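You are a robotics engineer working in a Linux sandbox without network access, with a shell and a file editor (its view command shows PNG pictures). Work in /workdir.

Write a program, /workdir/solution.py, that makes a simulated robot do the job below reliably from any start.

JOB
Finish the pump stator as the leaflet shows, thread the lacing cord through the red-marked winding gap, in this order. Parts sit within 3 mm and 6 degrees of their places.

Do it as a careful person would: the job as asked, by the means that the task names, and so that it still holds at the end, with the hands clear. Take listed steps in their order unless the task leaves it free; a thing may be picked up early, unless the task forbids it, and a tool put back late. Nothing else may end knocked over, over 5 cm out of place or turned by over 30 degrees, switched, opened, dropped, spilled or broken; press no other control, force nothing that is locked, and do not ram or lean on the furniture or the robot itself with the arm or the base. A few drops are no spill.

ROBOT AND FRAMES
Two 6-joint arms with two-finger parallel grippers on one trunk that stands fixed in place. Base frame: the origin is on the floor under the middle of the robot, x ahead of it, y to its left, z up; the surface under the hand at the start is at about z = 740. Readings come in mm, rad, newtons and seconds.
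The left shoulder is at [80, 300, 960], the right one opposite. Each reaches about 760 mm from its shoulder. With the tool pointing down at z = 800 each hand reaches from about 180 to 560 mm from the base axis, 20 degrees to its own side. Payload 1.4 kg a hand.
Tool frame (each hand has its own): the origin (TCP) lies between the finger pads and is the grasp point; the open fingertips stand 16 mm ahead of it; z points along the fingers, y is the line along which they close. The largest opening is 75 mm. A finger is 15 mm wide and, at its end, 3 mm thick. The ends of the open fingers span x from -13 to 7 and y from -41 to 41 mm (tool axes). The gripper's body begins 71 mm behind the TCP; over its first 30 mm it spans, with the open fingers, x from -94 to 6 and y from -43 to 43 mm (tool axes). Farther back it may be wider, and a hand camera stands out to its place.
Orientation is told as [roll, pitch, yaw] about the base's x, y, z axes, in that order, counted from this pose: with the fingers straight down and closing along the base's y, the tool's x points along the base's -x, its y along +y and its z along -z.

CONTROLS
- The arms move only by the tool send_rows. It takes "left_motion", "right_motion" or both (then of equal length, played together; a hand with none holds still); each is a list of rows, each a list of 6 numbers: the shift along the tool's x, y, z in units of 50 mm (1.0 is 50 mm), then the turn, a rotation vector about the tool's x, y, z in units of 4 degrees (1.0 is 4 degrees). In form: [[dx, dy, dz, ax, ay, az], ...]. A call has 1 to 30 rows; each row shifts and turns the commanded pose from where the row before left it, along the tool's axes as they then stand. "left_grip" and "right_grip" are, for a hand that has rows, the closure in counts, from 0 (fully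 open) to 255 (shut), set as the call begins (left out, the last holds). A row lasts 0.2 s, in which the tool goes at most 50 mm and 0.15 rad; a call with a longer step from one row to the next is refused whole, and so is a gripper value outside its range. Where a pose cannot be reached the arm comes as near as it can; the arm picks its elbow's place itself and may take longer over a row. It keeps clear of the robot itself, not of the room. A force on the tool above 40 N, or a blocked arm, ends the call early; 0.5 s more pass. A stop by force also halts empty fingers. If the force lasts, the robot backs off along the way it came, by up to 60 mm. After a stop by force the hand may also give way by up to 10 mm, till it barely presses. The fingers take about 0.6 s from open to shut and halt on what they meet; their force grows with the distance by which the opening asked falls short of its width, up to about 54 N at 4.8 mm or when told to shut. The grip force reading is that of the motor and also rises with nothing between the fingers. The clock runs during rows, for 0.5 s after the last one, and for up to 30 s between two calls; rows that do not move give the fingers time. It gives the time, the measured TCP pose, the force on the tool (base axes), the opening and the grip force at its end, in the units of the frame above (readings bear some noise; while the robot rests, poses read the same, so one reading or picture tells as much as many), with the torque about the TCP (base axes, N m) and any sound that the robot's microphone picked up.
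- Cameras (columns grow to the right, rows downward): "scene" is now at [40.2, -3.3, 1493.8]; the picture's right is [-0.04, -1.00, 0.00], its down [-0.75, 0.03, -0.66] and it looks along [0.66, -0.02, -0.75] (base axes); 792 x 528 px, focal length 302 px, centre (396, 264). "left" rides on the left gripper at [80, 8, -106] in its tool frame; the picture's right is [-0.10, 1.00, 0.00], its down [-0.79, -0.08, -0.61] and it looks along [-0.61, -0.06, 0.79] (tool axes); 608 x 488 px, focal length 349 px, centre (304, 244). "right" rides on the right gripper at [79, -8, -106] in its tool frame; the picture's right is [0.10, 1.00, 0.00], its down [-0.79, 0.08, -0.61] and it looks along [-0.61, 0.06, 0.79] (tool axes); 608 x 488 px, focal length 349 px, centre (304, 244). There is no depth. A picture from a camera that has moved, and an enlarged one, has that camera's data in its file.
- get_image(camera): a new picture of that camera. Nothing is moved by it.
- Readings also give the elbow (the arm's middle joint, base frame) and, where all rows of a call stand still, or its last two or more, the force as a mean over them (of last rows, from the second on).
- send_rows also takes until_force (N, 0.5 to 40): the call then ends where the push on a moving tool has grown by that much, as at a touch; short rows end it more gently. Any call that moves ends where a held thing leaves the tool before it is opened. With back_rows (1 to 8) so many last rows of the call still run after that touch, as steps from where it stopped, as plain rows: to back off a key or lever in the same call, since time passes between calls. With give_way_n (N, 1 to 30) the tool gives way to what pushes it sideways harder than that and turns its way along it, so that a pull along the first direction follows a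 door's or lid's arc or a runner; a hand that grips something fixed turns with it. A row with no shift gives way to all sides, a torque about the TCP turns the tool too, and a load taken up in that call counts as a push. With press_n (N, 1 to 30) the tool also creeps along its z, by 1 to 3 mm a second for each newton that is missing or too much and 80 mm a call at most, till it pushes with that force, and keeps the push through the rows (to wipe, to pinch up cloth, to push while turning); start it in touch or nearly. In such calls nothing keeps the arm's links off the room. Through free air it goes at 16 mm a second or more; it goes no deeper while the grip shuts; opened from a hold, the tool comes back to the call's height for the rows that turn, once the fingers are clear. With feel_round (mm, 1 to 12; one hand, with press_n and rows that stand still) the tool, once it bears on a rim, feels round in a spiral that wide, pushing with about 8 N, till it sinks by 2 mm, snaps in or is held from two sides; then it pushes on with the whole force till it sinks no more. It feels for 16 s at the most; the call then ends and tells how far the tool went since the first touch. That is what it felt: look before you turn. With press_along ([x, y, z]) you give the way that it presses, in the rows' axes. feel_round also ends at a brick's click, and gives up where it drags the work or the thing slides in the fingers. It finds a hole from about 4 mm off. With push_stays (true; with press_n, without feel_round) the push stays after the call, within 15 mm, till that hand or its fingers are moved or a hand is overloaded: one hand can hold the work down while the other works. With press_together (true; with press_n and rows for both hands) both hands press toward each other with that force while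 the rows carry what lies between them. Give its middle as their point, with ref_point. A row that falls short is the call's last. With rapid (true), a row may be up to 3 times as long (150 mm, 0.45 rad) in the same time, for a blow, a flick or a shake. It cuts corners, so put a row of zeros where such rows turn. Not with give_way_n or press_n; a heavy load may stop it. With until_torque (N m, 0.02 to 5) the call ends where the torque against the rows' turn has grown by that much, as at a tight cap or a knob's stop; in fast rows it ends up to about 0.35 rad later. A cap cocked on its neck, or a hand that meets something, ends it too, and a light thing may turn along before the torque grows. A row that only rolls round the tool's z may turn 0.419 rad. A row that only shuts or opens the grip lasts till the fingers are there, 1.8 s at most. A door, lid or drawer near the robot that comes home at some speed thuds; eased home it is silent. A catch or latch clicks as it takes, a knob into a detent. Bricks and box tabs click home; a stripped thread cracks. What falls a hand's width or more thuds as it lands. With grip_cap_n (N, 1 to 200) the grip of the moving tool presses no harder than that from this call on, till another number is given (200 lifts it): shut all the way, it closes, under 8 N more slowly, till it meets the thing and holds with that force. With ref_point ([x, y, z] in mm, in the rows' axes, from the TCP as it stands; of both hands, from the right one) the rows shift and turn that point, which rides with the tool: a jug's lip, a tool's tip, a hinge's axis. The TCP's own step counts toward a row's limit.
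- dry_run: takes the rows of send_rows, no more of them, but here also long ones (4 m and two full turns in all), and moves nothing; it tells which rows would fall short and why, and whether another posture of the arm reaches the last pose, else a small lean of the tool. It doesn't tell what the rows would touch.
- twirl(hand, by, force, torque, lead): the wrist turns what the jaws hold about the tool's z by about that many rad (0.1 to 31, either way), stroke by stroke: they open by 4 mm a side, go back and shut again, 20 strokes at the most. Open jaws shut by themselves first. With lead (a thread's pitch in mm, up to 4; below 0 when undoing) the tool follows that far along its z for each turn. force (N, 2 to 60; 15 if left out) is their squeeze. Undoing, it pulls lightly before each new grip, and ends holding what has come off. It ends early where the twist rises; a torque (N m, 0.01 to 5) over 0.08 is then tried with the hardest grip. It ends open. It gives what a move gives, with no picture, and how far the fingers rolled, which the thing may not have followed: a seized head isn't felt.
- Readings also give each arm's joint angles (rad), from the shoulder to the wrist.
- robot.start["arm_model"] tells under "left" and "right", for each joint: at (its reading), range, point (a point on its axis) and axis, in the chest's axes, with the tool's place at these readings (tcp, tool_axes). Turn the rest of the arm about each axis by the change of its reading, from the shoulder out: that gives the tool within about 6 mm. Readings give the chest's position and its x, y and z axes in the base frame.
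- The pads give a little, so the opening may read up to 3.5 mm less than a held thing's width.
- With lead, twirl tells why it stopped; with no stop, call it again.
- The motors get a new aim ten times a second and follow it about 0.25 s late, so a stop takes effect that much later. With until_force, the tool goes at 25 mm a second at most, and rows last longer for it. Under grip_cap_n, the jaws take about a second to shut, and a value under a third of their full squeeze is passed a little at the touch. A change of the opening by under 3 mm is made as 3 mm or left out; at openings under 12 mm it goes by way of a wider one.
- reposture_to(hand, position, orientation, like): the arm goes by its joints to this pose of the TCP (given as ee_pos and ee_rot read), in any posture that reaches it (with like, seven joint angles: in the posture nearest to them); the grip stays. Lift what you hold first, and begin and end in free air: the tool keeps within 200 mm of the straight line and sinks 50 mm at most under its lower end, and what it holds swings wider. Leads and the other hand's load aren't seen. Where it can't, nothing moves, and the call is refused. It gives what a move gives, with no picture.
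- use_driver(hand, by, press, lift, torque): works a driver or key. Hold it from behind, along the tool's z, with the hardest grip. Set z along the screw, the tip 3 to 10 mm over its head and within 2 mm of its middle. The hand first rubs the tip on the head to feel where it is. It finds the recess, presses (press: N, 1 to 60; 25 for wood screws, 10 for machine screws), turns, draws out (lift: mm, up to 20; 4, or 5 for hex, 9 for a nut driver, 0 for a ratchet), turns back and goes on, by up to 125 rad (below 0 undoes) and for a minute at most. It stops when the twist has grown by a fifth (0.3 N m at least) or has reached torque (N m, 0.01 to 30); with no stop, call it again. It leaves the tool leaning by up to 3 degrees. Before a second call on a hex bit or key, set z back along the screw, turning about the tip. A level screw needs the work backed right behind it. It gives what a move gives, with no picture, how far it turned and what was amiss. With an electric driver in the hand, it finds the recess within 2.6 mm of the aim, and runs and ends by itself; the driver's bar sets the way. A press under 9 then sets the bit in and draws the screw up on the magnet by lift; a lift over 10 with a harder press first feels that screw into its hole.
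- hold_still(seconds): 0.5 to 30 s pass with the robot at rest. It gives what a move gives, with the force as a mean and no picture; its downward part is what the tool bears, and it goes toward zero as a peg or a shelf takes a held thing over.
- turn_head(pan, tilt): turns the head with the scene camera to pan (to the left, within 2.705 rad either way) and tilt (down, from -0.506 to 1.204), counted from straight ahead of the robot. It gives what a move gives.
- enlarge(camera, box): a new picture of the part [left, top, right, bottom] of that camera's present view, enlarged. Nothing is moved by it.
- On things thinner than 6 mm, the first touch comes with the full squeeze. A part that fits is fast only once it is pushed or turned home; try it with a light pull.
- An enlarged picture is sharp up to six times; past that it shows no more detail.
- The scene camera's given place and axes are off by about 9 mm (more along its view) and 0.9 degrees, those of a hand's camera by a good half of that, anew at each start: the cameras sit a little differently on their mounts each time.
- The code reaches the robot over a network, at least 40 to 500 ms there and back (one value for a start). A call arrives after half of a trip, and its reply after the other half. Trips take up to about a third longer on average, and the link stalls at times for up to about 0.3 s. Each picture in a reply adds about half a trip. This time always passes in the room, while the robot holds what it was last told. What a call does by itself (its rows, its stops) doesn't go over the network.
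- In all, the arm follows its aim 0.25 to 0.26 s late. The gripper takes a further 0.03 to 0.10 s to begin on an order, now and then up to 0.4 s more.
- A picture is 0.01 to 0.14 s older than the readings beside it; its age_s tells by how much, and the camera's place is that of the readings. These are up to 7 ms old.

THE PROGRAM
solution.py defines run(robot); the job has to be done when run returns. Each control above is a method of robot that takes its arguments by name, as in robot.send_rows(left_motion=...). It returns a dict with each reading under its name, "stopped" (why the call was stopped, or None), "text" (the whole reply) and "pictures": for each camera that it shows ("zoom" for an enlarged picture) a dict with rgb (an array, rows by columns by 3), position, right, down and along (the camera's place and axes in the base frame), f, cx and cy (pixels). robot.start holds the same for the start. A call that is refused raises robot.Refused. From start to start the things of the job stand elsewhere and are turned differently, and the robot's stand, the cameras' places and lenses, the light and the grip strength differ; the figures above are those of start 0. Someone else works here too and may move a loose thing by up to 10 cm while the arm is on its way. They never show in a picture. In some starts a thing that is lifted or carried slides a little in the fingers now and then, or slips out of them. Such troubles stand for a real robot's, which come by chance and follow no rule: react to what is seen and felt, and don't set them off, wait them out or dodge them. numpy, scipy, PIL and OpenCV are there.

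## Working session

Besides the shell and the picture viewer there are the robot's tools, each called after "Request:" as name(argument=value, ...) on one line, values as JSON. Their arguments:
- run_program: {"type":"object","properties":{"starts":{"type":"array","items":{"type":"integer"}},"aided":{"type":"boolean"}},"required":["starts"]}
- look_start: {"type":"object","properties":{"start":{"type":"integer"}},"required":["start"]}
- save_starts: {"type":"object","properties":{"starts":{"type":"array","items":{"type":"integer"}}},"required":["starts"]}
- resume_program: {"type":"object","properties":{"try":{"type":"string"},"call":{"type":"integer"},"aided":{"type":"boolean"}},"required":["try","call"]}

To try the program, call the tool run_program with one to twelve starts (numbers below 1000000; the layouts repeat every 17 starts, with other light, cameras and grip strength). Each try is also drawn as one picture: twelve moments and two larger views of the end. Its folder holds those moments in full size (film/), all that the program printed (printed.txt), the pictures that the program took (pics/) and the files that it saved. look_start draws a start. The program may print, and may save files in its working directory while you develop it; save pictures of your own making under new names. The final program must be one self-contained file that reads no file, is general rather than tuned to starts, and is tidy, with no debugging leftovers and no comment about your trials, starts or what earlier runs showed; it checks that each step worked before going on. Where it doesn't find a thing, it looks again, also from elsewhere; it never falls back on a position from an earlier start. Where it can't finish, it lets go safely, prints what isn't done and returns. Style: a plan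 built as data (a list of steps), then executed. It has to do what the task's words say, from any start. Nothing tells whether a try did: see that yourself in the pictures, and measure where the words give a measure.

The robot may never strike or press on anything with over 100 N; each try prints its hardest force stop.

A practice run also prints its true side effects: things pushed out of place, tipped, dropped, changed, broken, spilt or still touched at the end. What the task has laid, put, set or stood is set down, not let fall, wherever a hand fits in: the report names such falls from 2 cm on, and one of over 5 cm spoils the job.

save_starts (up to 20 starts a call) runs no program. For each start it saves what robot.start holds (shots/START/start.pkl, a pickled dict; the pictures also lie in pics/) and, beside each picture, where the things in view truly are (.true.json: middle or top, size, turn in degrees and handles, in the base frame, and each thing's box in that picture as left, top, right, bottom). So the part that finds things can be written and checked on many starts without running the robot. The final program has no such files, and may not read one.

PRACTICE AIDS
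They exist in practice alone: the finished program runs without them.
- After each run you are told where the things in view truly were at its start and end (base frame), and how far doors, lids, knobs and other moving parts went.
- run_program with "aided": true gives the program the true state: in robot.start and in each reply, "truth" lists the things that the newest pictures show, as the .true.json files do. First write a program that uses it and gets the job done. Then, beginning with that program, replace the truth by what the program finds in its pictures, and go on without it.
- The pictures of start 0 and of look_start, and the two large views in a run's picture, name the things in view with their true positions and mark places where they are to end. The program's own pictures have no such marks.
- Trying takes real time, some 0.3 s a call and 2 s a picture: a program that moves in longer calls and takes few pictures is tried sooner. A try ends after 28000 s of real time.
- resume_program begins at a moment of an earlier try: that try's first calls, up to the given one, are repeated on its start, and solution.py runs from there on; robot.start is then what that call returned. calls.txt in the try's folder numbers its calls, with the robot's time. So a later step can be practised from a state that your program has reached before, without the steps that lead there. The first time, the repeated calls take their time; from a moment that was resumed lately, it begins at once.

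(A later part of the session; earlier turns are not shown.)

```bash
cd /workdir/dev; cat arm.py bench.py
```

```text
from body import *

# ---------------------------------------------------------------- moving an arm


class Trouble(Exception):
    """A step did not work out."""


class Unreachable(Trouble):
    """An arm can't get to where it is wanted; nothing has moved."""


class Lost(Trouble):
    """A part is not where it should be."""

    def __init__(self, part):
        super().__init__(f"the {part.NAME} is not where it should be")
        self.part = part


class Arm:
    """An arm's readings, the joint angles it was last told, and what is known of its errors."""

    WIDEST = 75.0
    PLAY = np.radians([0.1, 0.06, 0.06, 0.12, 0.18, 0.2])

    def __init__(self, robot, name):
        self.robot, self.name = robot, name
        first, shoulder = np.add(robot.start["arm_model"][name]["point"][:2], robot.start["chest position"])
        self.on_base = Linkage(shift(first[0], first[1], shoulder[2]))
        self.linkage = Linkage(self.on_base.root)
        self.gripper = Gripper(np.sign(first[1]))
        self.offsets, self.untrimmed = np.zeros(6), None
        self.note(robot.start)
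        self.told = self.read.copy()
        picture = robot.start["pictures"][name]
        self.mount = inv(self.tool) @ View(picture).told
        self.lens = picture["f"], np.array(picture["rgb"].shape[1::-1])
        self.held = self.hold = self.in_hand = self.partner = self.stopped = None

    def note(self, reply):
        R = Rotation.from_euler("xyz", reply[self.name + "_ee_rot"]).as_matrix() @ POINTING_DOWN
        self.read = self.on_base.solve(pose(R, reply[self.name + "_ee_pos"]))[0]
        self.opening = reply[self.name + "_opening"]
        self.force = np.array(reply.get(self.name + "_mean force", reply[self.name + "_wrist_force"]))

    @property
    def joints(self):
        return self.read + self.offsets

    @property
    def tool(self):
        return self.linkage.tool(self.joints)

    @property
    def aim(self):
        """Where the tool would be if the joints did just as they were told."""
        return self.linkage.tool(self.told + self.offsets)

    @property
    def lag(self):
        return twist_to(self.tool, self.aim)[:3]

    @property
    def camera(self):
        return self.tool @ self.mount

    def joints_for(self, T):
        return self.linkage.solve(T)[0]

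    def spare(self, T):
        return self.linkage.spare(T, self.offsets)

    def limbs(self, joints):
        frames = self.linkage.frames(joints)
        elbow, wrist, hand = (frames[k][:3, 3] for k in (2, 3, 4))
        return frames[-1], [(elbow, wrist, 38), (wrist, hand, 52)]

    def balls(self, joints, opening, carrying=True):
        """The tool's pose, and rows of centre and radius that cover forearm, hand and load."""
        T, limbs = self.limbs(joints)
        hand = self.gripper.balls(opening)
        rows = [np.c_[apply(T, hand[:, :3]), hand[:, 3]]]
        rows += [np.insert(line(a, b, 25), 3, radius, 1) for a, b, radius in limbs]
        if self.held and carrying:
            rows.append(np.insert(apply(T @ self.in_hand, self.held.spots), 3, 0, 1))
        return T, np.vstack(rows)

    def distance(self, points, joints, opening):
        T, limbs = self.limbs(joints)
        found = np.min([rod_distance(points, *limb) for limb in limbs], 0)
        local = apply(inv(T), points)
        rough = np.linalg.norm(local - (0, 0, -70), axis=1) - 140
        near = rough < 30
        rough[near] = self.gripper.distance(local[near], opening)
        return np.minimum(found, rough)

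    def follow(self, path, opening=None, **options):
        """Run through these true joint angles, one row each; False if something stopped the arm."""
        if opening is not None:
            options[self.name + "_grip"] = int(np.clip(round(255 * (1 - opening / self.WIDEST)), 0, 255))
        for first in range(0, len(path), 30):
            chunk = np.array(path[first:first + 30]) - self.offsets
            poses = [self.linkage.tool(joints) for joints in [self.told, *chunk]]
            steps = [inv(a) @ b for a, b in zip(poses, poses[1:])]
            rows = [[*(step[:3, 3] / 50), *(np.degrees(rotvec(step[:3, :3])) / 4)] for step in steps]
            reply = self.robot.send_rows(**{self.name + "_motion": rows}, **options)
            for arm in (self, self.partner):
                arm.note(reply)
            self.stopped = reply["stopped"]
            self.told = self.read.copy() if self.stopped else chunk[-1]
            for arm in (self, self.partner):
                if arm.held and arm.opening < arm.hold.width / 3 - 0.4:
                    raise Lost(arm.held)
            if self.stopped:
                return False
        return True

    def swing(self, start, goal, step=36.0):
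        """Joint angles on the straight way between two postures, a row apart."""
        samples = [self.linkage.tool(joints) for joints in np.linspace(start, goal, 6)]
        gaps = np.array([apart(a, b) for a, b in zip(samples, samples[1:])])
        rows = 5 * max((gaps / (step, min(step / 5, 7.5))).max(), np.abs(goal - start).max() / 5 / 0.14)
        return list(np.linspace(start, goal, int(rows) + 2)[1:])

    def straight(self, start, goal, step=12.0):
        """Joint angles on the straight way between two tool poses."""
        distance, angle = apart(start, goal)
        rows = int(max(distance / step, angle / min(step / 2, 7))) + 1
        twist = twist_to(start, goal)
        return [self.joints_for(nudged(start, twist * (k + 1) / rows)) for k in range(rows)]

    def glide(self, goal, step=12.0, pause=3, **options):
        path = self.straight(self.aim, goal, step)
        return self.follow(path + path[-1:] * pause, **options)

    def rest(self, rows=1, **options):
        return self.follow([self.told + self.offsets] * rows, **options)

    @property
    def trimmed(self):
        return self.untrimmed is not None

    def trim(self, T):
        """Correct the arm's place by T, for the neighbourhood of this posture."""
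        if not self.trimmed:
            self.untrimmed = self.linkage.root
        self.linkage.root = squared(T @ self.linkage.root)

    def untrim(self):
        if self.trimmed:
            self.linkage.root, self.untrimmed = self.untrimmed, None

    def keep(self, part, hold):
        self.held, self.hold, self.in_hand = part, hold, inv(hold.T)

    def let_go(self, gape):
        self.held = None
        self.rest(4, opening=self.hold.width + gape)

    def sensitivity(self, point):
        """How a pose seen at this point shifts with each joint's offset and with the camera's mount."""
        frames = self.linkage.frames(self.joints)
        columns = []
        for T, axis in zip(frames, self.linkage.AXES):
            axis = T[:3, :3] @ axis
            columns.append(np.r_[np.cross(axis, point - T[:3, 3]), axis])
        return np.hstack([np.array(columns).T, leverage(frames[-1], point)])


class Calibration:
    """A Kalman filter over the robot's place at the stator, its joint offsets and its camera mounts."""

    def __init__(self, arms):
        self.slices = {arm: slice(6 + 12 * k, 18 + 12 * k) for k, arm in enumerate(arms)}
        each = np.r_[np.radians([1.0, 1.0, 1.0, 2.5, 2.5, 2.5]), spread(6, 0.5)]
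        self.P = np.diag(np.r_[12, 12, 3, np.radians([0.01, 0.01, 1.0]), each, each] ** 2)

    def move_base(self, T):
        for arm in self.slices:
            arm.linkage.root = T @ arm.linkage.root
            if arm.trimmed:
                arm.untrimmed = T @ arm.untrimmed

    def set_mount(self, arm, mount, covariance):
        arm.mount = mount
        block = slice(self.slices[arm].start + 6, self.slices[arm].stop)
        self.P[block, block] = covariance + np.diag(spread(0.3, 0.05) ** 2)

    def model(self, arm, point):
        H = np.zeros((6, len(self.P)))
        H[:, self.slices[arm]] = arm.sensitivity(point)
        H[:, :6] = np.eye(6)
        H[:3, 3:6] = -cross_matrix(point)
        play = H[:, self.slices[arm]][:, :6] * arm.PLAY
        return H, play @ play.T + np.diag(spread(0.5, 0.1) ** 2)

    def doubt(self, arm, point):
        """The covariance of where this arm's camera would see a pose that is fixed to the bench."""
        H, noise = self.model(arm, point)
        return H @ self.P @ H.T + noise

    def learn(self, arm, seen, covariance):
        """Take in a sighting of the stator, given in the camera's frame."""
        total = np.zeros(len(self.P))
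        for _ in range(3):
            found = arm.camera @ seen
            H, noise = self.model(arm, found[:3, 3])
            gain = self.P @ H.T @ np.linalg.inv(H @ self.P @ H.T + noise + 4 * covariance)
            change = gain @ (twist_to(found, HERE) + H @ total) - total
            total += change
            self.move_base(nudged(HERE, change[:6]))
            for each, block in self.slices.items():
                each.offsets = each.offsets + change[block][:6]
                each.mount = nudged(HERE, change[block][6:]) @ each.mount
        self.P = (np.eye(len(self.P)) - gain @ H) @ self.P
        joints = np.arange(6) + self.slices[arm].start
        self.P[joints, joints] += (0.3 * arm.PLAY) ** 2
from arm import *

# ---------------------------------------------------------------- the bench: what stands where, and ways round it


class Bench:
    """Everything is told in the stator's frame."""

    WALL = 125.0
    PARKED = np.radians([35, 5, 88, 87, 0, 0])

    def __init__(self, robot):
        self.robot = robot
        self.arms = [Arm(robot, "left"), Arm(robot, "right")]
        self.arms[0].partner, self.arms[1].partner = self.arms[::-1]
        self.calibration = Calibration(self.arms)
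        self.stator = Stator()
        self.parts, self.racks = [], []
        self.chance = np.random.default_rng(0)

    def parked(self, arm):
        return self.PARKED * (arm.gripper.side, 1, 1, 1, 1, 1)

    def standing(self, without=()):
        away = [*without, *(arm.held for arm in self.arms)]
        return [part for part in self.parts if part not in away and not part.lost]

    def gap(self, balls, without=()):
        """From these balls to the nearest thing on the bench, as far as that is under 30 mm."""
        points, radii = balls[:, :3], balls[:, 3]
        gap = min(30, (np.minimum(points[:, 2] - BENCH, self.WALL - points[:, 0]) - radii).min())
        things = [(self.stator.distance, HERE, np.zeros(3), (97, 97, 95))] if self.stator not in without else []
        things += [(part.distance, part.T, part.middle, part.half + 2) for part in self.standing(without)]
        things += [(None, HERE, *rack) for rack in self.racks]
        for measure, T, middle, half in things:
            near = (np.abs(points - apply(T, middle)) - np.abs(T[:3, :3]) @ half).max(1) < gap + radii
            if near.any():
                local = apply(inv(T), points[near])
                gap = min(gap, ((measure(local) if measure else box_distance(local, middle, half)) - radii[near]).min())
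        return gap

    def clearance(self, arm, joints, opening=None, without=(), carrying=True):
        """The least gap between this arm, in this posture, and the things on the bench."""
        opening = arm.opening if opening is None else opening
        T, balls = arm.balls(joints, opening, carrying)
        gap = self.gap(balls, without)
        if arm.held and carrying:
            gap = min(gap, arm.held.CORD - np.linalg.norm(apply(T @ arm.in_hand, Z * arm.held.LENGTH) - Stator.KNOT))
        spots = np.vstack([self.stator.spots] + [apply(part.T, part.spots) for part in self.standing(without)
                                                 if np.linalg.norm(part.centre - T[:3, 3]) < 200])
        return min(gap, arm.gripper.distance(apply(inv(T), spots), opening).min() - 1.5)

    def elbow_room(self, arm, joints, others=None, openings=None):
        """The least gap between the two arms."""
        other = arm.partner
        sides = list(zip((arm, other), (joints, other.joints if others is None else others),
                         openings or (arm.opening, other.opening)))
        gaps = []
        for first, second in (sides, sides[::-1]):
            balls = first[0].balls(*first[1:], carrying=openings is None)[1]
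            gaps.append((second[0].distance(balls[:, :3], *second[1:]) - balls[:, 3]).min())
        return min(gaps)

    def free(self, arm, path, gap, room):
        return all(self.clearance(arm, joints) > gap and self.elbow_room(arm, joints) > room
                   for joints in path[len(path) // 2::-1] + path[len(path) // 2 + 1:])

    def raised(self, arm, joints, lift, back):
        T = shift(Z * lift) @ arm.linkage.tool(joints) @ shift(-Z * back)
        return arm.joints_for(T) if arm.spare(T) > 0 else joints

    def route(self, arm, goal):
        """A short clear way by the joints from where the arm is told to be to the goal."""
        start = arm.told + arm.offsets
        gap = min(14, 0.7 * min(self.clearance(arm, start), self.clearance(arm, goal)) - 0.5)
        room = min(25, 0.7 * min(self.elbow_room(arm, start), self.elbow_room(arm, goal)) - 0.5)
        detours = ((0, 0), (50, 0), (25, 50), (110, 20), (70, 110), (190, 50), (0, 70), (150, 160))
        heads, tails = ([self.raised(arm, end, *detour) for detour in detours] for end in (start, goal))
        ways = [[start, head, tail, goal] for head in heads for tail in tails]
        ways += [[start, head, self.parked(arm), tail, goal] for head in heads for tail in tails]
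        known = {}
        for way in sorted(ways, key=lambda way: np.abs(np.diff(way, axis=0) * (3, 3, 2, 1, 1, 0.5)).max(1).sum()):
            legs = [(a, b) for a, b in zip(way, way[1:]) if np.abs(a - b).max() > 1e-6]
            for a, b in legs:
                key = a.tobytes() + b.tobytes()
                if key not in known:
                    known[key] = self.free(arm, arm.swing(a, b, 12), gap, room)
                if not known[key]:
                    break
            else:
                return [joints for a, b in legs for joints in arm.swing(a, b) + [b]][:-1]
        return None

    def park(self, arm):
        self.travel(arm, self.parked(arm))

    def withdraw(self, arm):
        """Take a hand away from whatever it is near, by the roomiest straight way."""
        if self.clearance(arm, arm.joints) > 15 and self.elbow_room(arm, arm.joints) > 25:
            return
        back, outward = -arm.tool[:3, 2], unit(arm.tool[:3, 3] * (1, 1, 0))

        def room(way):
            tools = np.array([shift(way * distance) @ arm.tool for distance in range(5, 56, 10)])
            gaps = [min(self.clearance(arm, joints), self.elbow_room(arm, joints), 8) for joints in arm.joints_for(tools)]
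            return sum(gaps) + min(arm.spare(tools).min(), 0)

        way = max((Z, back, unit(Z + back), outward, unit(Z - outward)), key=room)
        arm.glide(shift(way * 55) @ arm.tool, 6)

    def travel(self, arm, goal, opening=None):
        """Take the arm to these joint angles, sending the other arm aside if it is in the way."""
        other = arm.partner
        if opening is None and np.abs(arm.told + arm.offsets - goal).max() < 0.01:
            return
        path = self.route(arm, goal) if other.held or self.elbow_room(arm, goal) > 45 else None
        if path is None and not other.held and np.abs(other.joints - self.parked(other)).max() > 0.1:
            self.park(other)
            path = self.route(arm, goal)
        if path is None:
            raise Unreachable(f"no clear way for the {arm.name} arm")
        arm.untrim()
        if not arm.follow(path + [goal] * 4, opening):
            raise Trouble(f"the {arm.name} arm was stopped: {arm.stopped}")
```

```bash
cd /workdir/dev; cat eyes.py
```

```text
from bench import *

# ---------------------------------------------------------------- looking


class Eyes(Bench):
    AREA = np.array([(-125, 0, BENCH), (235, 560, 50)])

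    def photo(self, arm, point, span):
        """A picture that covers span mm round the point, from an arm's camera or (None) the head's."""
        T, (f, size) = (arm.camera, arm.lens) if arm else (self.head, self.head_lens)
        local = apply(inv(T), point)
        half = size / 2 / np.clip(size[1] * local[2] / (span * f), 1, 6)
        middle = np.clip(size / 2 + f * local[:2] / max(local[2], 1), half, size - half)
        box = [float(value) for value in (*(middle - half), *(middle + half))]
        view = View(self.robot.enlarge(camera=arm.name if arm else "scene", box=box)["pictures"]["zoom"], T)
        view.arm = arm
        return view

    def screen(self, view, target):
        """Tell the view what may stand in front of the target."""
        view.screens = [self.solid_for(view.arm, view.T, target)]
        return view

    def solid_for(self, watcher, camera, target, other=None):
        """What may hide the target from an arm's camera, with the other arm as it stands or in the posture given."""
        def solid(points):
            inside = np.zeros(len(points), bool)
            if target is not self.stator:
                near = (np.abs(points) < 96).all(1)
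                inside[near] = self.stator.solid(points[near])
            boxes = [(part.T, part.middle, part.half + 1.5) for part in self.parts if part is not target and not part.lost]
            for T, middle, half in boxes + [(HERE, *rack) for rack in self.racks]:
                if np.linalg.norm(apply(T, middle) - points[0]) < 200:
                    inside |= (np.abs(apply(inv(T), points) - middle) < half).all(1)
            for arm in self.arms:
                if arm is watcher:
                    local = apply(arm.mount @ inv(camera), points)
                    near = (np.abs(local - (-40, 0, -35)) < (55, 65, 56)).all(1)
                    inside[near] |= arm.gripper.distance(local[near], arm.opening) < 0.8
                else:
                    inside |= arm.distance(points, arm.joints if other is None else other, arm.opening) < 2.5
            return inside
        return solid

    def sight_stator(self, view, tries=1):
        """Set a hand camera's picture right by the stator in it, and learn from that. Gives the fit's covariance."""
        arm = view.arm
        doubt = np.diag(spread(1.5, 0.3) ** 2)
        if not arm.trimmed:
            doubt = 3 * doubt + 2 * self.calibration.doubt(arm, np.zeros(3))
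        fit = locate(self.stator, [self.screen(view, self.stator)], HERE, doubt, tries)
        log("stator", arm.name, fit.share, fit.count, twist_to(HERE, fit.T), view=view, items=[(self.stator, fit.T)])
        if fit.count < 20 or fit.share < np.interp(fit.count, (20, 60, 120), (0.8, 0.5, 0.4)):
            return None
        seen = inv(view.T) @ fit.T
        if not arm.trimmed and fit.count > 60:
            self.calibration.learn(arm, seen, fit.covariance)
        arm.trim(inv(arm.camera @ seen))
        view.T = arm.camera
        return fit.covariance

    def vantages(self, arm, point, elevations, distances, count=8000):
        """Camera poses and their joint angles, drawn at random, that show the point clear of the arm's own fingers."""
        def draw(*spans):
            return self.chance.uniform(*np.transpose(spans), (count, len(spans)))

        looks = Rotation.from_euler("ZYZ", draw((-180, 180), np.add(elevations, 90), (-180, 180)), degrees=True)
        cameras = np.tile(HERE, (count, 1, 1))
        cameras[:, :3, :3] = (looks * Rotation.from_euler("XY", draw((-22, -17), (-22, 22)), degrees=True)).as_matrix()
        cameras[:, :3, 3] = point - looks.apply(Z) * draw(distances)
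        cameras = cameras[arm.spare(cameras @ inv(arm.mount)) > 12]
        return cameras, arm.joints_for(cameras @ inv(arm.mount))

    def shown(self, arm, camera, points, target, other=None):
        """The share of the points that this arm's camera would see from there."""
        local = apply(inv(camera), points)
        framed = (np.abs(local[:, :2]) < local[:, 2:] * arm.lens[1] / arm.lens[0] / 2.2).all(1)
        return (framed & ~hidden(points, camera[:3, 3], self.solid_for(arm, camera, target, other))).mean()

    @staticmethod
    def nearness(arm):
        return lambda sights, postures: np.abs(postures - arm.joints).max(1)

    def vantage(self, arm, points, target, cost, elevations, distances, others=(), stay=False):
        """A cheap posture that shows the points and keeps clear of the other arm in these postures."""
        cameras, postures = self.vantages(arm, points.mean(0), elevations, distances)
        if stay and np.linalg.norm(points.mean(0) - arm.camera[:3, 3]) < distances[1] + 30:
            cameras, postures = np.r_[[arm.camera], cameras], np.r_[[arm.told + arm.offsets], postures]
        options = []
        for k in np.argsort(cost(unit(points.mean(0) - cameras[:, :3, 3]), postures))[:1500]:
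            if all(self.elbow_room(arm, postures[k], other) > 35 for other in others) and self.clearance(arm, postures[k], 25) > 18:
                options.append((self.shown(arm, cameras[k], points, target, *others[:1]) - len(options) / 200, k))
                if options[-1][0] > 0.85 or len(options) > 40:
                    break
        if not options:
            log("no vantage", arm.name)
            raise Unreachable(f"the {arm.name} camera has no place to look from")
        log("vantage", arm.name, max(options)[0], len(options), cameras[max(options)[1]][:3, 3] - points.mean(0))
        return postures[max(options)[1]]

    def find_mount(self, arm):
        """Find where the camera sits on its hand from the open fingers in its picture."""
        R = arm.mount[:3, :3]
        doubt = np.diag(spread(1, 0.5) ** 2)
        doubt[:3, :3] = R @ np.diag([5.0, 5.0, 9.0]) ** 2 @ R.T
        view = self.photo(arm, apply(arm.tool, (0, 0, -5)), 125)
        view.T = arm.mount
        fit = locate(Fingers(arm.opening), [view], HERE, doubt, 24, 5)
        log("mount", arm.name, fit.share, twist_to(HERE, fit.T), view=view, items=[(Fingers(arm.opening), fit.T)])
        if fit.share > 0.75:
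            self.calibration.set_mount(arm, inv(fit.T) @ arm.mount, fit.covariance)
        return fit.share > 0.75

    def find_stator(self):
        """Find the copper ring in the head's picture, then the whole stator in an enlarged one."""
        picture = self.robot.get_image(camera="scene")["pictures"]["scene"]
        view = View(picture)
        self.head, self.head_lens = view.told, (view.f, view.size)
        grid = np.stack(np.meshgrid(np.arange(300, 800, 4.0), np.arange(-450, 450, 4.0), 740 - BENCH + 25), -1)[:, :, 0]
        radius = 4 * np.hypot(*np.meshgrid(np.arange(-25, 26), np.arange(-25, 26)))
        ring, beside = np.abs(radius - 60) < 9, (radius < 35) | (np.abs(radius - 89) < 9)
        copper = sample(view.log, view.project(grid)[0]) @ np.float32(COPPER)
        score = cv2.filter2D(copper, -1, ring / ring.sum() - beside / beside.sum())
        peaks = np.argwhere(score == cv2.dilate(score, np.ones((25, 25), np.uint8)))
        for peak in sorted(map(tuple, peaks), key=lambda peak: -score[peak])[:2]:
            view = self.photo(None, grid[peak], 240)
            for yaw in (0, 0, 7, -7, 15, -15):
                guess = shift(grid[peak] - Z * 25) @ turn(Z, yaw)
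                fit = locate(self.stator, [view], guess, np.r_[9, 9, 9, np.radians([1, 1, 2])], 20)
                log("scene", fit.share, fit.count, fit.T[:3, 3], view=view, items=[(self.stator, fit.T)])
                if fit.share > 0.55:
                    self.head = inv(fit.T) @ view.told
                    middle = view.at_height(view.project(fit.T[:3, 3])[0], 740 - BENCH)
                    self.calibration.move_base(inv(shift(middle) @ turn(Z, np.degrees(rotvec(fit.T[:3, :3])[2]) / 2)))
                    return True
        return False

    def calibrate(self, arm, sightings=4):
        """Look at the stator from several unlike postures to learn the arm's errors."""
        options = [joints for joints in self.vantages(arm, Z * 15, (38, 65), (210, 300))[1]
                   if arm.linkage.tool(joints)[2, 3] > 135][:60]
        visited, good = [], 0
        for _ in range(sightings + 4):
            usable = [joints for joints in options if self.clearance(arm, joints) > 25]
            if visited:
                joints = max(usable, key=lambda joints: min(np.linalg.norm(joints - old) for old in visited))
            else:
                joints = min(usable, key=lambda joints: np.abs(joints[4:]).sum())
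            visited.append(joints)
            self.travel(arm, joints, 0)
            good += self.sight_stator(self.photo(arm, Z * 15, 190 if good else 260), 30 if good < 3 else 10) is not None
            if good == sightings:
                return
        raise Trouble(f"the {arm.name} camera could not find the stator")

    def search(self, kind, view, poses, floor, keep):
        """Rated fits of this kind of part, posed like one of these but anywhere on the bench; nothing shows under floor."""
        shape, slopes, guesses = kind(HERE), slopes_of(view, kind.CUE), []
        view.screens = [lambda points: points[:, 2] < floor]
        for T, column in itertools.product(poses, np.linspace(0.1, 0.9, 5)):
            centre = apply(T, shape.middle)
            middle = view.at_height(view.size * (column, 0.5), centre[2])
            here = shift(middle - centre) @ T
            edges = moved(here, shape.edges(apply(inv(here), view.T[:3, 3])))
            edges = edges[(edges[:, 2] > floor + 1) & (edges[:, 9:] == kind.CUE).all(1)]
            guesses += [(score, middle + way, shift(way) @ here) for score, way in scan(view, slopes, edges, middle, 4)
                        if score > 0.2 and (np.abs(middle + way - self.AREA[0]) < self.AREA[1]).all()]
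        centres = np.reshape([centre for _, centre, _ in guesses], (-1, 3))
        behind = hidden(centres, view.T[:3, 3], lambda points: (np.hypot(points[:, 0], points[:, 1]) < 80) & (points[:, 2] < 35))
        rated = []
        for score, centre, T in sorted(itertools.compress(guesses, ~behind), key=lambda guess: -guess[0]):
            if len(rated) < keep and sum(np.linalg.norm(apply(fit.T, shape.middle) - centre) < 15 for _, fit in rated) < 4:
                fit = refine(shape, [view], T, np.r_[6, 6, 1.2, np.radians([1.5, 1.5, 5])], (5, 4, 3, 2))
                rated.append((score * fit.share, fit))
        return sorted(rated, key=lambda sighting: -sighting[0])

    def overviews(self, *rounds):
        """Pictures of places on the bench; each round of places is shown by the head's camera and then by the hands'."""
        for places in rounds:
            points = [np.r_[place, BENCH + 15] for place in places]
            for arm in self.arms:
                if not arm.held:
                    self.park(arm)
            yield from (self.photo(None, point, 240) for point in points)
            for point in points:
                arm = min(self.arms, key=lambda arm: np.linalg.norm(arm.linkage.root[:3, 3] - point))
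                with contextlib.suppress(Unreachable):
                    self.travel(arm, self.vantage(arm, point[None], None, self.nearness(arm), (55, 85), (280, 360)))
                    yield self.photo(arm, point, 240)

    def survey(self, wanted):
        """Find the parts that stand in their racks; wanted tells how many there are of each kind."""
        sightings, self.parts = {kind: [] for kind in wanted}, []
        places = [(x, y) for x in (-60, -230, 60) for y in (235, -230, -430, 430, 0)]
        for view in self.overviews(places):
            found = []
            for kind, count in wanted.items():
                sightings[kind] += self.search(kind, view, [shift(0, 0, BENCH + kind.FOOT)], BENCH + kind.RACK, 24)
                log(kind.NAME, [(round(m, 2), fit.T[:3, 3].round()) for m, fit in sorted(sightings[kind], key=lambda s: -s[0])][:8])
                count += len(found)
                for merit, fit in sorted(sightings[kind], key=lambda sighting: -sighting[0]):
                    place = fit.T[:2, 3]
                    if len(found) < count and merit > kind.SURE and all(np.hypot(*(place - part.T[:2, 3])) > 20 for part in found):
                        found.append(kind(fit.T, racked=True))
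            if len(found) == sum(wanted.values()):
                break
        else:
            raise Trouble("not all parts are to be seen")
        self.parts = found
        self.racks = [(np.r_[part.T[:2, 3], BENCH + part.RACK / 2], np.array([25, 28, part.RACK / 2])) for part in found]
        first = max((part.T[:3, 3] * (1, 1, 0) for part in found if isinstance(part, Separator)), key=lambda place: place[1])
        self.racks += [(first + middle + Z * BENCH, np.array(half)) for middle, half in Separator.RACK_END]

    def sightings(self, part):
        """Poses in which a part may be lying, each with the camera that saw it, searching outward from where it was."""
        place = part.centre[:2]
        grid = sorted(itertools.product((-240, -90, 60), range(-400, 401, 200)), key=lambda each: np.linalg.norm(each - place))
        poses = [shift(Z * (BENCH + 6)) @ turn(Z, yaw) @ part.lying(roll) for yaw in range(0, 180, 6) for roll in part.ROLLS]
        tried = [other.centre for other in self.standing([part])]
        for view in self.overviews([place], grid[:6], grid[6:]):
            fits = self.search(type(part), view, poses, BENCH, 16)
            log("lying", part.NAME, [(round(m, 2), round(f.merit, 2), apply(f.T, part.middle).round(), f.T[:3, 2].round(2)) for m, f in fits[:4]],
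                view=view, items=[(part, fit.T) for _, fit in fits[:1]])
            for rating, fit in fits:
                centre = apply(fit.T, part.middle)
                if rating > 0.2 and all(np.linalg.norm(centre - other) > 22 for other in tried):
                    tried.append(centre)
                    yield fit.T, view.T
```

```bash
cd /workdir/dev; cat grips.py
```

```text
from eyes import *

# ---------------------------------------------------------------- choosing grips


def scarce(margin, ample, weight):
    """The cost of a margin that is less than ample."""
    return weight * max(1 / margin - 1 / ample, 0)


class Hold:
    """A way to hold a part: the tool's pose in the part's frame, and the width between the pads."""

    def __init__(self, T, width, cost=0.0):
        self.T, self.width, self.cost = T, width, cost


def pinch(height, heading, tilt, bite):
    """The tool's pose with its fingertips bite mm beyond a part's middle line at this height."""
    return shift(Z * height) @ tool_axes(heading, tilt) @ shift(Z * (bite - Gripper.TIP))


def sheet_pinch(side, along, tilt, dip=7.0):
    """Pads on a separator's faces, coming from one side, their lowest corner dip mm under its top edge."""
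    slope = np.tan(np.radians(tilt))
    behind, ahead = min(17 - along, dip * slope), min(17 + along, dip / slope, 12 * np.cos(np.radians(tilt)))
    middle = along + (behind - ahead) / 2
    chord = shift(-X * Separator.RADIUS) @ station(side * np.degrees(middle / Separator.RADIUS), Separator.RADIUS)
    corner = shift(0, side * (along - middle), Separator.LENGTH - dip)
    return chord @ corner @ tool_axes(-90 * side, tilt) @ shift(-Gripper.FRONT, 0, -Gripper.TIP)


def level_pinch(kind, roll, along, tilt, dip, heading=0):
    """A hold on the sides of a lying part, the pads' lowest corner ahead of its middle and under its top by these mm."""
    height, width = np.roll(kind.HALF, roll // 90)
    tool = shift(along, 0, height - dip) @ tool_axes(heading, tilt) @ shift(-Gripper.FRONT, 0, -Gripper.TIP)
    return Hold(inv(kind.lying(roll)) @ tool, 2 * width, 10 / dip)


@functools.lru_cache(None)
def holds_for(kind):
    if kind is Wedge:
        holds = [Hold(pinch(59, 0, tilt, 5), 9, abs(tilt - 53) / 4) for tilt in (20, 35, 44, 47, 50, 53, 56, 59, 62, 65, 80)]
        holds += [Hold(pinch(31, 0, tilt, 5), 9, 2) for tilt in (70, 90, 110)]
        holds += [Hold(pinch(height, 0, 90, 1.2), 9, 8) for height in (31, 50)]
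    elif kind is Separator:
        holds = [Hold(sheet_pinch(side, along, tilt), 1, abs(tilt - 45) / 8 + abs(along) / 10)
                 for side in (-1, 1) for along in (-12, -4, 4, 11) for tilt in (26, 34, 42, 50, 58, 64, 70, 74, 78)]
    elif kind is Bodkin:
        holds = [level_pinch(kind, roll, -26, tilt, dip) for roll, dips in ((0, (2.4, 3.5, 5)), (90, (3.2, 4.2)))
                 for dip in dips for tilt in (20, 26, 32, 38, 44, 50, 56)]
        holds += [level_pinch(kind, roll, along, tilt, dip, heading) for roll, dip in ((0, 2.4), (90, 4))
                  for along in (0, 16) for tilt in (0, 30) for heading in (0, 180)]
    else:
        holds = [Hold(pinch(41, 0, tilt, 5), 7.6, abs(tilt - 50) / 6) for tilt in range(35, 72, 5)]
        holds += [Hold(pinch(height, 0, 90, 3.5), 7.6, 8) for height in (8, 37)]
    return [Hold(S @ hold.T, hold.width, hold.cost) for S in kind.symmetries() for hold in holds]


class Seat:
    """Where a part belongs. Lifts are counted from its pose T along out, the way by which it comes in.

    It enters at STROKE, aimed within PLAY; ENTRY deeper it is within ASTRAY of the middle, unless it has gone past.
    It is let go between LEAST and DROP, and the hand goes back by RETREAT. FORCE tells that it bears on something.
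    ways are the poses, with their costs, in which it may be brought; rests are those in which it may then be found.
    """

    ENTRY, ASTRAY, FORCE, RETREAT, LOOSE = 8, 3.0, 3.5, 40, spread(0.8, 2)
    out, part, arm = Z, None, None

    def over(self, way, lift):
        return shift(self.out * lift) @ way

    def remedy(self, part):
        return None

    def offset(self, T):
        """The lift of this pose, and how far its middle line misses the mouth's middle."""
        lift = (T[:3, 3] - self.T[:3, 3]) @ self.out
        miss = apply(T, Z * max(self.STROKE - lift, 0)) - self.T[:3, 3]
        return lift, miss - miss @ self.out * self.out


class Slot(Seat):
    kind, STROKE, LEAST, DROP, PLAY = Wedge, Wedge.LENGTH - Stator.WEDGE_REST, 27, 36, 1.0

    def __init__(self, angle):
        self.name, self.T = f"slot wedge at {angle:g} degrees", station(angle, Stator.SLOT, -self.STROKE)
        self.ways = [(self.T, 0)]
        self.rests = [self.over(self.T, lift) for lift in range(0, 50, 4)]


class Pocket(Seat):
    kind, STROKE, LEAST, DROP, PLAY = Separator, Stator.RING[3] - Stator.GROOVE_FLOOR, 0, 9, 1.0

    def __init__(self, angle):
        self.name, self.T = f"phase separator at {angle:g} degrees", station(angle, Stator.GROOVE, Stator.GROOVE_FLOOR)
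        self.ways = [(self.T @ turn(Y, lean), lean / 2) for lean in range(0, 25, 4)]
        self.rests = [self.T @ shift(X * foot * Stator.GROOVE_PLAY) @ turn(Y, lean)
                      for foot, lean in ((0, 0), (-1, 0), (1, 0), (-1, 5), (-1, 10), (1, -5), (1, -10))]
        self.bias = -0.45

    def remedy(self, part):
        """The way, the points and the goal of a push that stands the separator upright in the pocket's middle."""
        outward, along = self.T[:3, 0], self.T[:3, 1]
        lean, aside = outward @ part.T[:3, 2], along @ (part.centre - self.T[:3, 3])
        if abs(lean) > 0.07:
            way = -outward * np.sign(lean)
            goal = shift(way * 0.75 + outward * self.bias) @ self.T
            self.bias -= 0.6 * np.sign(lean)
            return way, apply(part.T, [part.on_sheet(angle, part.LENGTH - 6) for angle in (-6, 0, 6)]), goal
        if abs(aside) > 2.3:
            rim = apply(part.T, [part.on_sheet(np.sign(along @ part.T[:3, 1] * aside) * part.SPAN, part.LENGTH - 8)])
            return unit(np.cross(rim[0], Z)) * np.sign(aside), rim, self.T
        return None


class Lead(Seat):
    STROKE, LEAST, DROP, PLAY = Stator.LEAD_TOP - Stator.COLLAR_TOP, 3, 18, 0.7

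    def __init__(self, kind):
        self.name, self.kind = f"{kind.NAME} on its lead", kind
        self.T = station(Stator.LEADS[kind.COLOUR], Stator.LEAD, Stator.COLLAR_TOP)
        self.ways = [(self.T @ turn(Z, angle), 0) for angle in range(0, 360, 15)]
        self.rests = [self.over(self.T, lift) for lift in range(0, 30, 3)]


class Gap(Seat):
    """The bodkin's place in the marked gap, with its eye at the stack's rim."""

    kind, STROKE, LEAST, DROP, PLAY = Bodkin, Bodkin.LENGTH, 6, 18, 1.5
    ASTRAY, FORCE, RETREAT, LOOSE = 3.5, 7, 17, np.r_[2.5, 2.5, 0.4, np.radians([0.5, 0.5, 4])]

    def __init__(self):
        self.name, self.out = "bodkin in the marked gap", station(Stator.GAP)[:3, 0]
        self.T = station(Stator.GAP, Stator.OUTSIDE - Bodkin.LENGTH, 6.5) @ turn(Y, 90)
        self.ways = [(self.T @ turn(Z, roll), 0) for roll in range(0, 360, 90)]
        neck = shift(self.out * Stator.SLOT)
        self.rests = [neck @ turn(Z, yaw) @ inv(neck) @ shift(-Z * drop) @ self.over(self.T, lift) @ turn(Z, roll)
                      for lift in range(-4, 27, 3) for roll, drop in ((0, 5), (90, 4), (180, 5)) for yaw in (0, -4.5, 4.5)]


# The (arm, hold) pairs in turn, the pose that the last one leads to, the lift at which it lets go,
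# and the part to begin with at its pose.
Chain = collections.namedtuple("Chain", "links way lift part start", defaults=(None, None, None))


class Planner(Eyes):
    """Finds a chain of holds, from hand to hand if need be, that takes a part into its seat."""

    GAPE, BACK_OFF, HOVER, APPROACH = 13.0, 35.0, 11.0, 40.0
    HANDOVER = 25.0

    def __init__(self, robot):
        super().__init__(robot)
        self.stances, self.meetings, self.finger_gaps = {}, {}, {}

    def room_at(self, arm, T, opening, part):
        return self.clearance(arm, arm.joints_for(T), opening, (part,), False)

    def delivery_cost(self, arm, hold, seat, way, part):
        """The cost of leading a part to this pose with this hold, and the lift at which to let it go."""
        mouth = seat.over(way, seat.STROKE)
        gap = self.room_at(arm, seat.over(way, seat.DROP) @ hold.T, hold.width + 3, part)
        for lift in (0, self.HOVER) if gap > 0.3 else ():
            gap = min(gap, self.room_at(arm, seat.over(mouth, lift) @ hold.T, hold.width, part))
        unseen = hidden(mouth[None, :3, 3] + seat.out * 2, (mouth @ hold.T @ arm.mount)[:3, 3], self.stator.solid).any()
        options = [(np.inf, None)]
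        for lift in np.arange(seat.DROP, seat.LEAST - 0.1, -3.0):
            T = seat.over(way, lift) @ hold.T
            gap = min(gap, self.room_at(arm, T, hold.width + 3, part)) if gap > 0.3 else gap
            if gap <= 0.3 or arm.spare(T) < 4:
                break
            options.append((8 * unseen + (lift - seat.LEAST) / 2 + scarce(gap, 3.8, 16), lift))
        return min(options, key=lambda option: option[0])

    def pick_poses(self, tool):
        return np.array([tool, tool @ shift(-Z * self.BACK_OFF), shift(Z * 45) @ tool])

    def pick_cost(self, arm, T, hold, part):
        gap = self.room_at(arm, T @ hold.T, hold.width, part)
        for tool in self.pick_poses(T @ hold.T)[:2] if gap > 0 else ():
            gap = min(gap, self.room_at(arm, tool, hold.width + self.GAPE, part))
        return scarce(gap + 0.5, 6, 6) if gap > 0 else np.inf

    def handover_cost(self, giver, given, taken):
        gap = self.finger_gap(giver, given, giver.partner, taken)
        return scarce(gap, 12, 50) if gap > 3 and self.meeting(giver, given, taken) is not None else np.inf

    def finger_gap(self, giver, given, taker, taken):
        """The least gap between two hands that hold the same part, or come to it or leave it."""
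        key = giver.name, given.T.tobytes(), taken.T.tobytes()
        if key not in self.finger_gaps:
            gaps = []
            for first, one, second, other in ((giver, given, taker, taken), (taker, taken, giver, given)):
                for back, gape in ((0, 0), (0, self.GAPE), (self.BACK_OFF / 2, self.GAPE)):
                    if min(gaps, default=1) > 0:
                        balls = first.gripper.balls(one.width + gape)[::2]
                        points = apply(inv(other.T) @ one.T @ shift(-Z * back), balls[:, :3])
                        gaps.append((second.gripper.distance(points, other.width) - balls[:, 3]).min())
            self.finger_gaps[key] = min(gaps)
        return self.finger_gaps[key]

    def meeting(self, giver, given, taken):
        """A pose of the giver's tool, low over the bench's free middle, at which the other hand can take over."""
        key = giver.name, given.T.tobytes(), taken.T.tobytes()
        if key not in self.meetings:
            self.meetings[key] = self.find_meeting(giver, given, giver.partner, taken)
        return self.meetings[key]

    def find_meeting(self, giver, given, taker, taken):
        if giver.name not in self.stances:
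            middle = (giver.linkage.root[:3, 3] + taker.linkage.root[:3, 3]) / 2
            tools = np.tile(HERE, (40000, 1, 1))
            tools[:, :3, :3] = Rotation.from_quat(self.chance.normal(size=(len(tools), 4))).as_matrix()
            tools[:, :3, 3] = self.chance.uniform((-230, middle[1] - 70, 10), (-130, middle[1] + 70, 150), (len(tools), 3))
            self.stances[giver.name] = tools[np.minimum(giver.spare(tools), giver.spare(tools @ shift(-Z * self.BACK_OFF))) > 20]
        tools = self.stances[giver.name]
        others = tools @ inv(given.T) @ taken.T
        spares = np.min([giver.spare(tools), taker.spare(others), taker.spare(others @ shift(-Z * self.BACK_OFF))], 0)
        merits = np.minimum(spares, 45) - tools[:, 2, 3] / 8
        openings = given.width + self.GAPE, taken.width + self.GAPE
        for k in [k for k in np.argsort(-merits)[:25] if spares[k] > 14]:
            own, other = giver.joints_for(tools[k]), taker.joints_for(others[k])
            if (min(self.clearance(arm, joints, 25, carrying=False) for arm, joints in ((giver, own), (taker, other))) > 25
                    and self.elbow_room(giver, own, other, openings) > 1):
                return tools[k]
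        return None

    def chain(self, seat, parts, holder=None):
        """The cheapest chain into the seat, searched backward; costly checks wait till their turn comes."""
        holds = {arm: holds_for(seat.kind) + [arm.hold] * (arm is holder) for arm in self.arms}
        queue, order, settled = [], itertools.count(), set()

        def offer(cost, chain, check=None):
            if cost < np.inf:
                heapq.heappush(queue, (cost, next(order), chain, check))

        ways = np.array([way for way, _ in seat.ways])
        for arm in self.arms:
            for hold in holds[arm]:
                spares = np.min([arm.spare(seat.over(ways, lift) @ hold.T) for lift in (seat.DROP, seat.STROKE + self.APPROACH)], 0)
                for (way, cost), spare in zip(seat.ways, spares):
                    if spare > 4 and abs((way @ hold.T)[2, 1]) < 0.5:
                        offer(hold.cost + cost + scarce(spare, 45, 60), Chain([(arm, hold)], way), "delivery")
        while queue:
            cost, _, chain, check = heapq.heappop(queue)
            arm, hold = chain.links[0]
            if check == "pick":
                offer(cost + self.pick_cost(arm, chain.start, hold, chain.part), chain)
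            elif chain.part:
                log("chain", cost, [(arm.name, holds[arm].index(hold)) for arm, hold in chain.links], chain.lift)
                return chain
            elif (arm, hold) in settled:
                continue
            elif check == "delivery":
                extra, lift = self.delivery_cost(arm, hold, seat, chain.way, holder and holder.held)
                offer(cost + extra, chain._replace(lift=lift))
            elif check == "handover":
                offer(cost + self.handover_cost(arm, hold, chain.links[1][1]), chain)
            else:
                settled.add((arm, hold))
                if arm is holder and hold is holder.hold:
                    offer(cost, chain._replace(part=holder.held))
                for part in [] if holder else parts:
                    for T in part.twins():
                        spare = arm.spare(self.pick_poses(T @ hold.T)).min()
                        if spare > 6:
                            offer(cost + scarce(spare, 45, 60), chain._replace(part=part, start=T), "pick")
                for before in holds[arm.partner] if len(chain.links) < 4 else ():
                    if before.T[:3, 2] @ hold.T[:3, 2] < 0.2:
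                        offer(cost + self.HANDOVER + before.cost,
                              chain._replace(links=[(arm.partner, before)] + chain.links), "handover")
        return None
```

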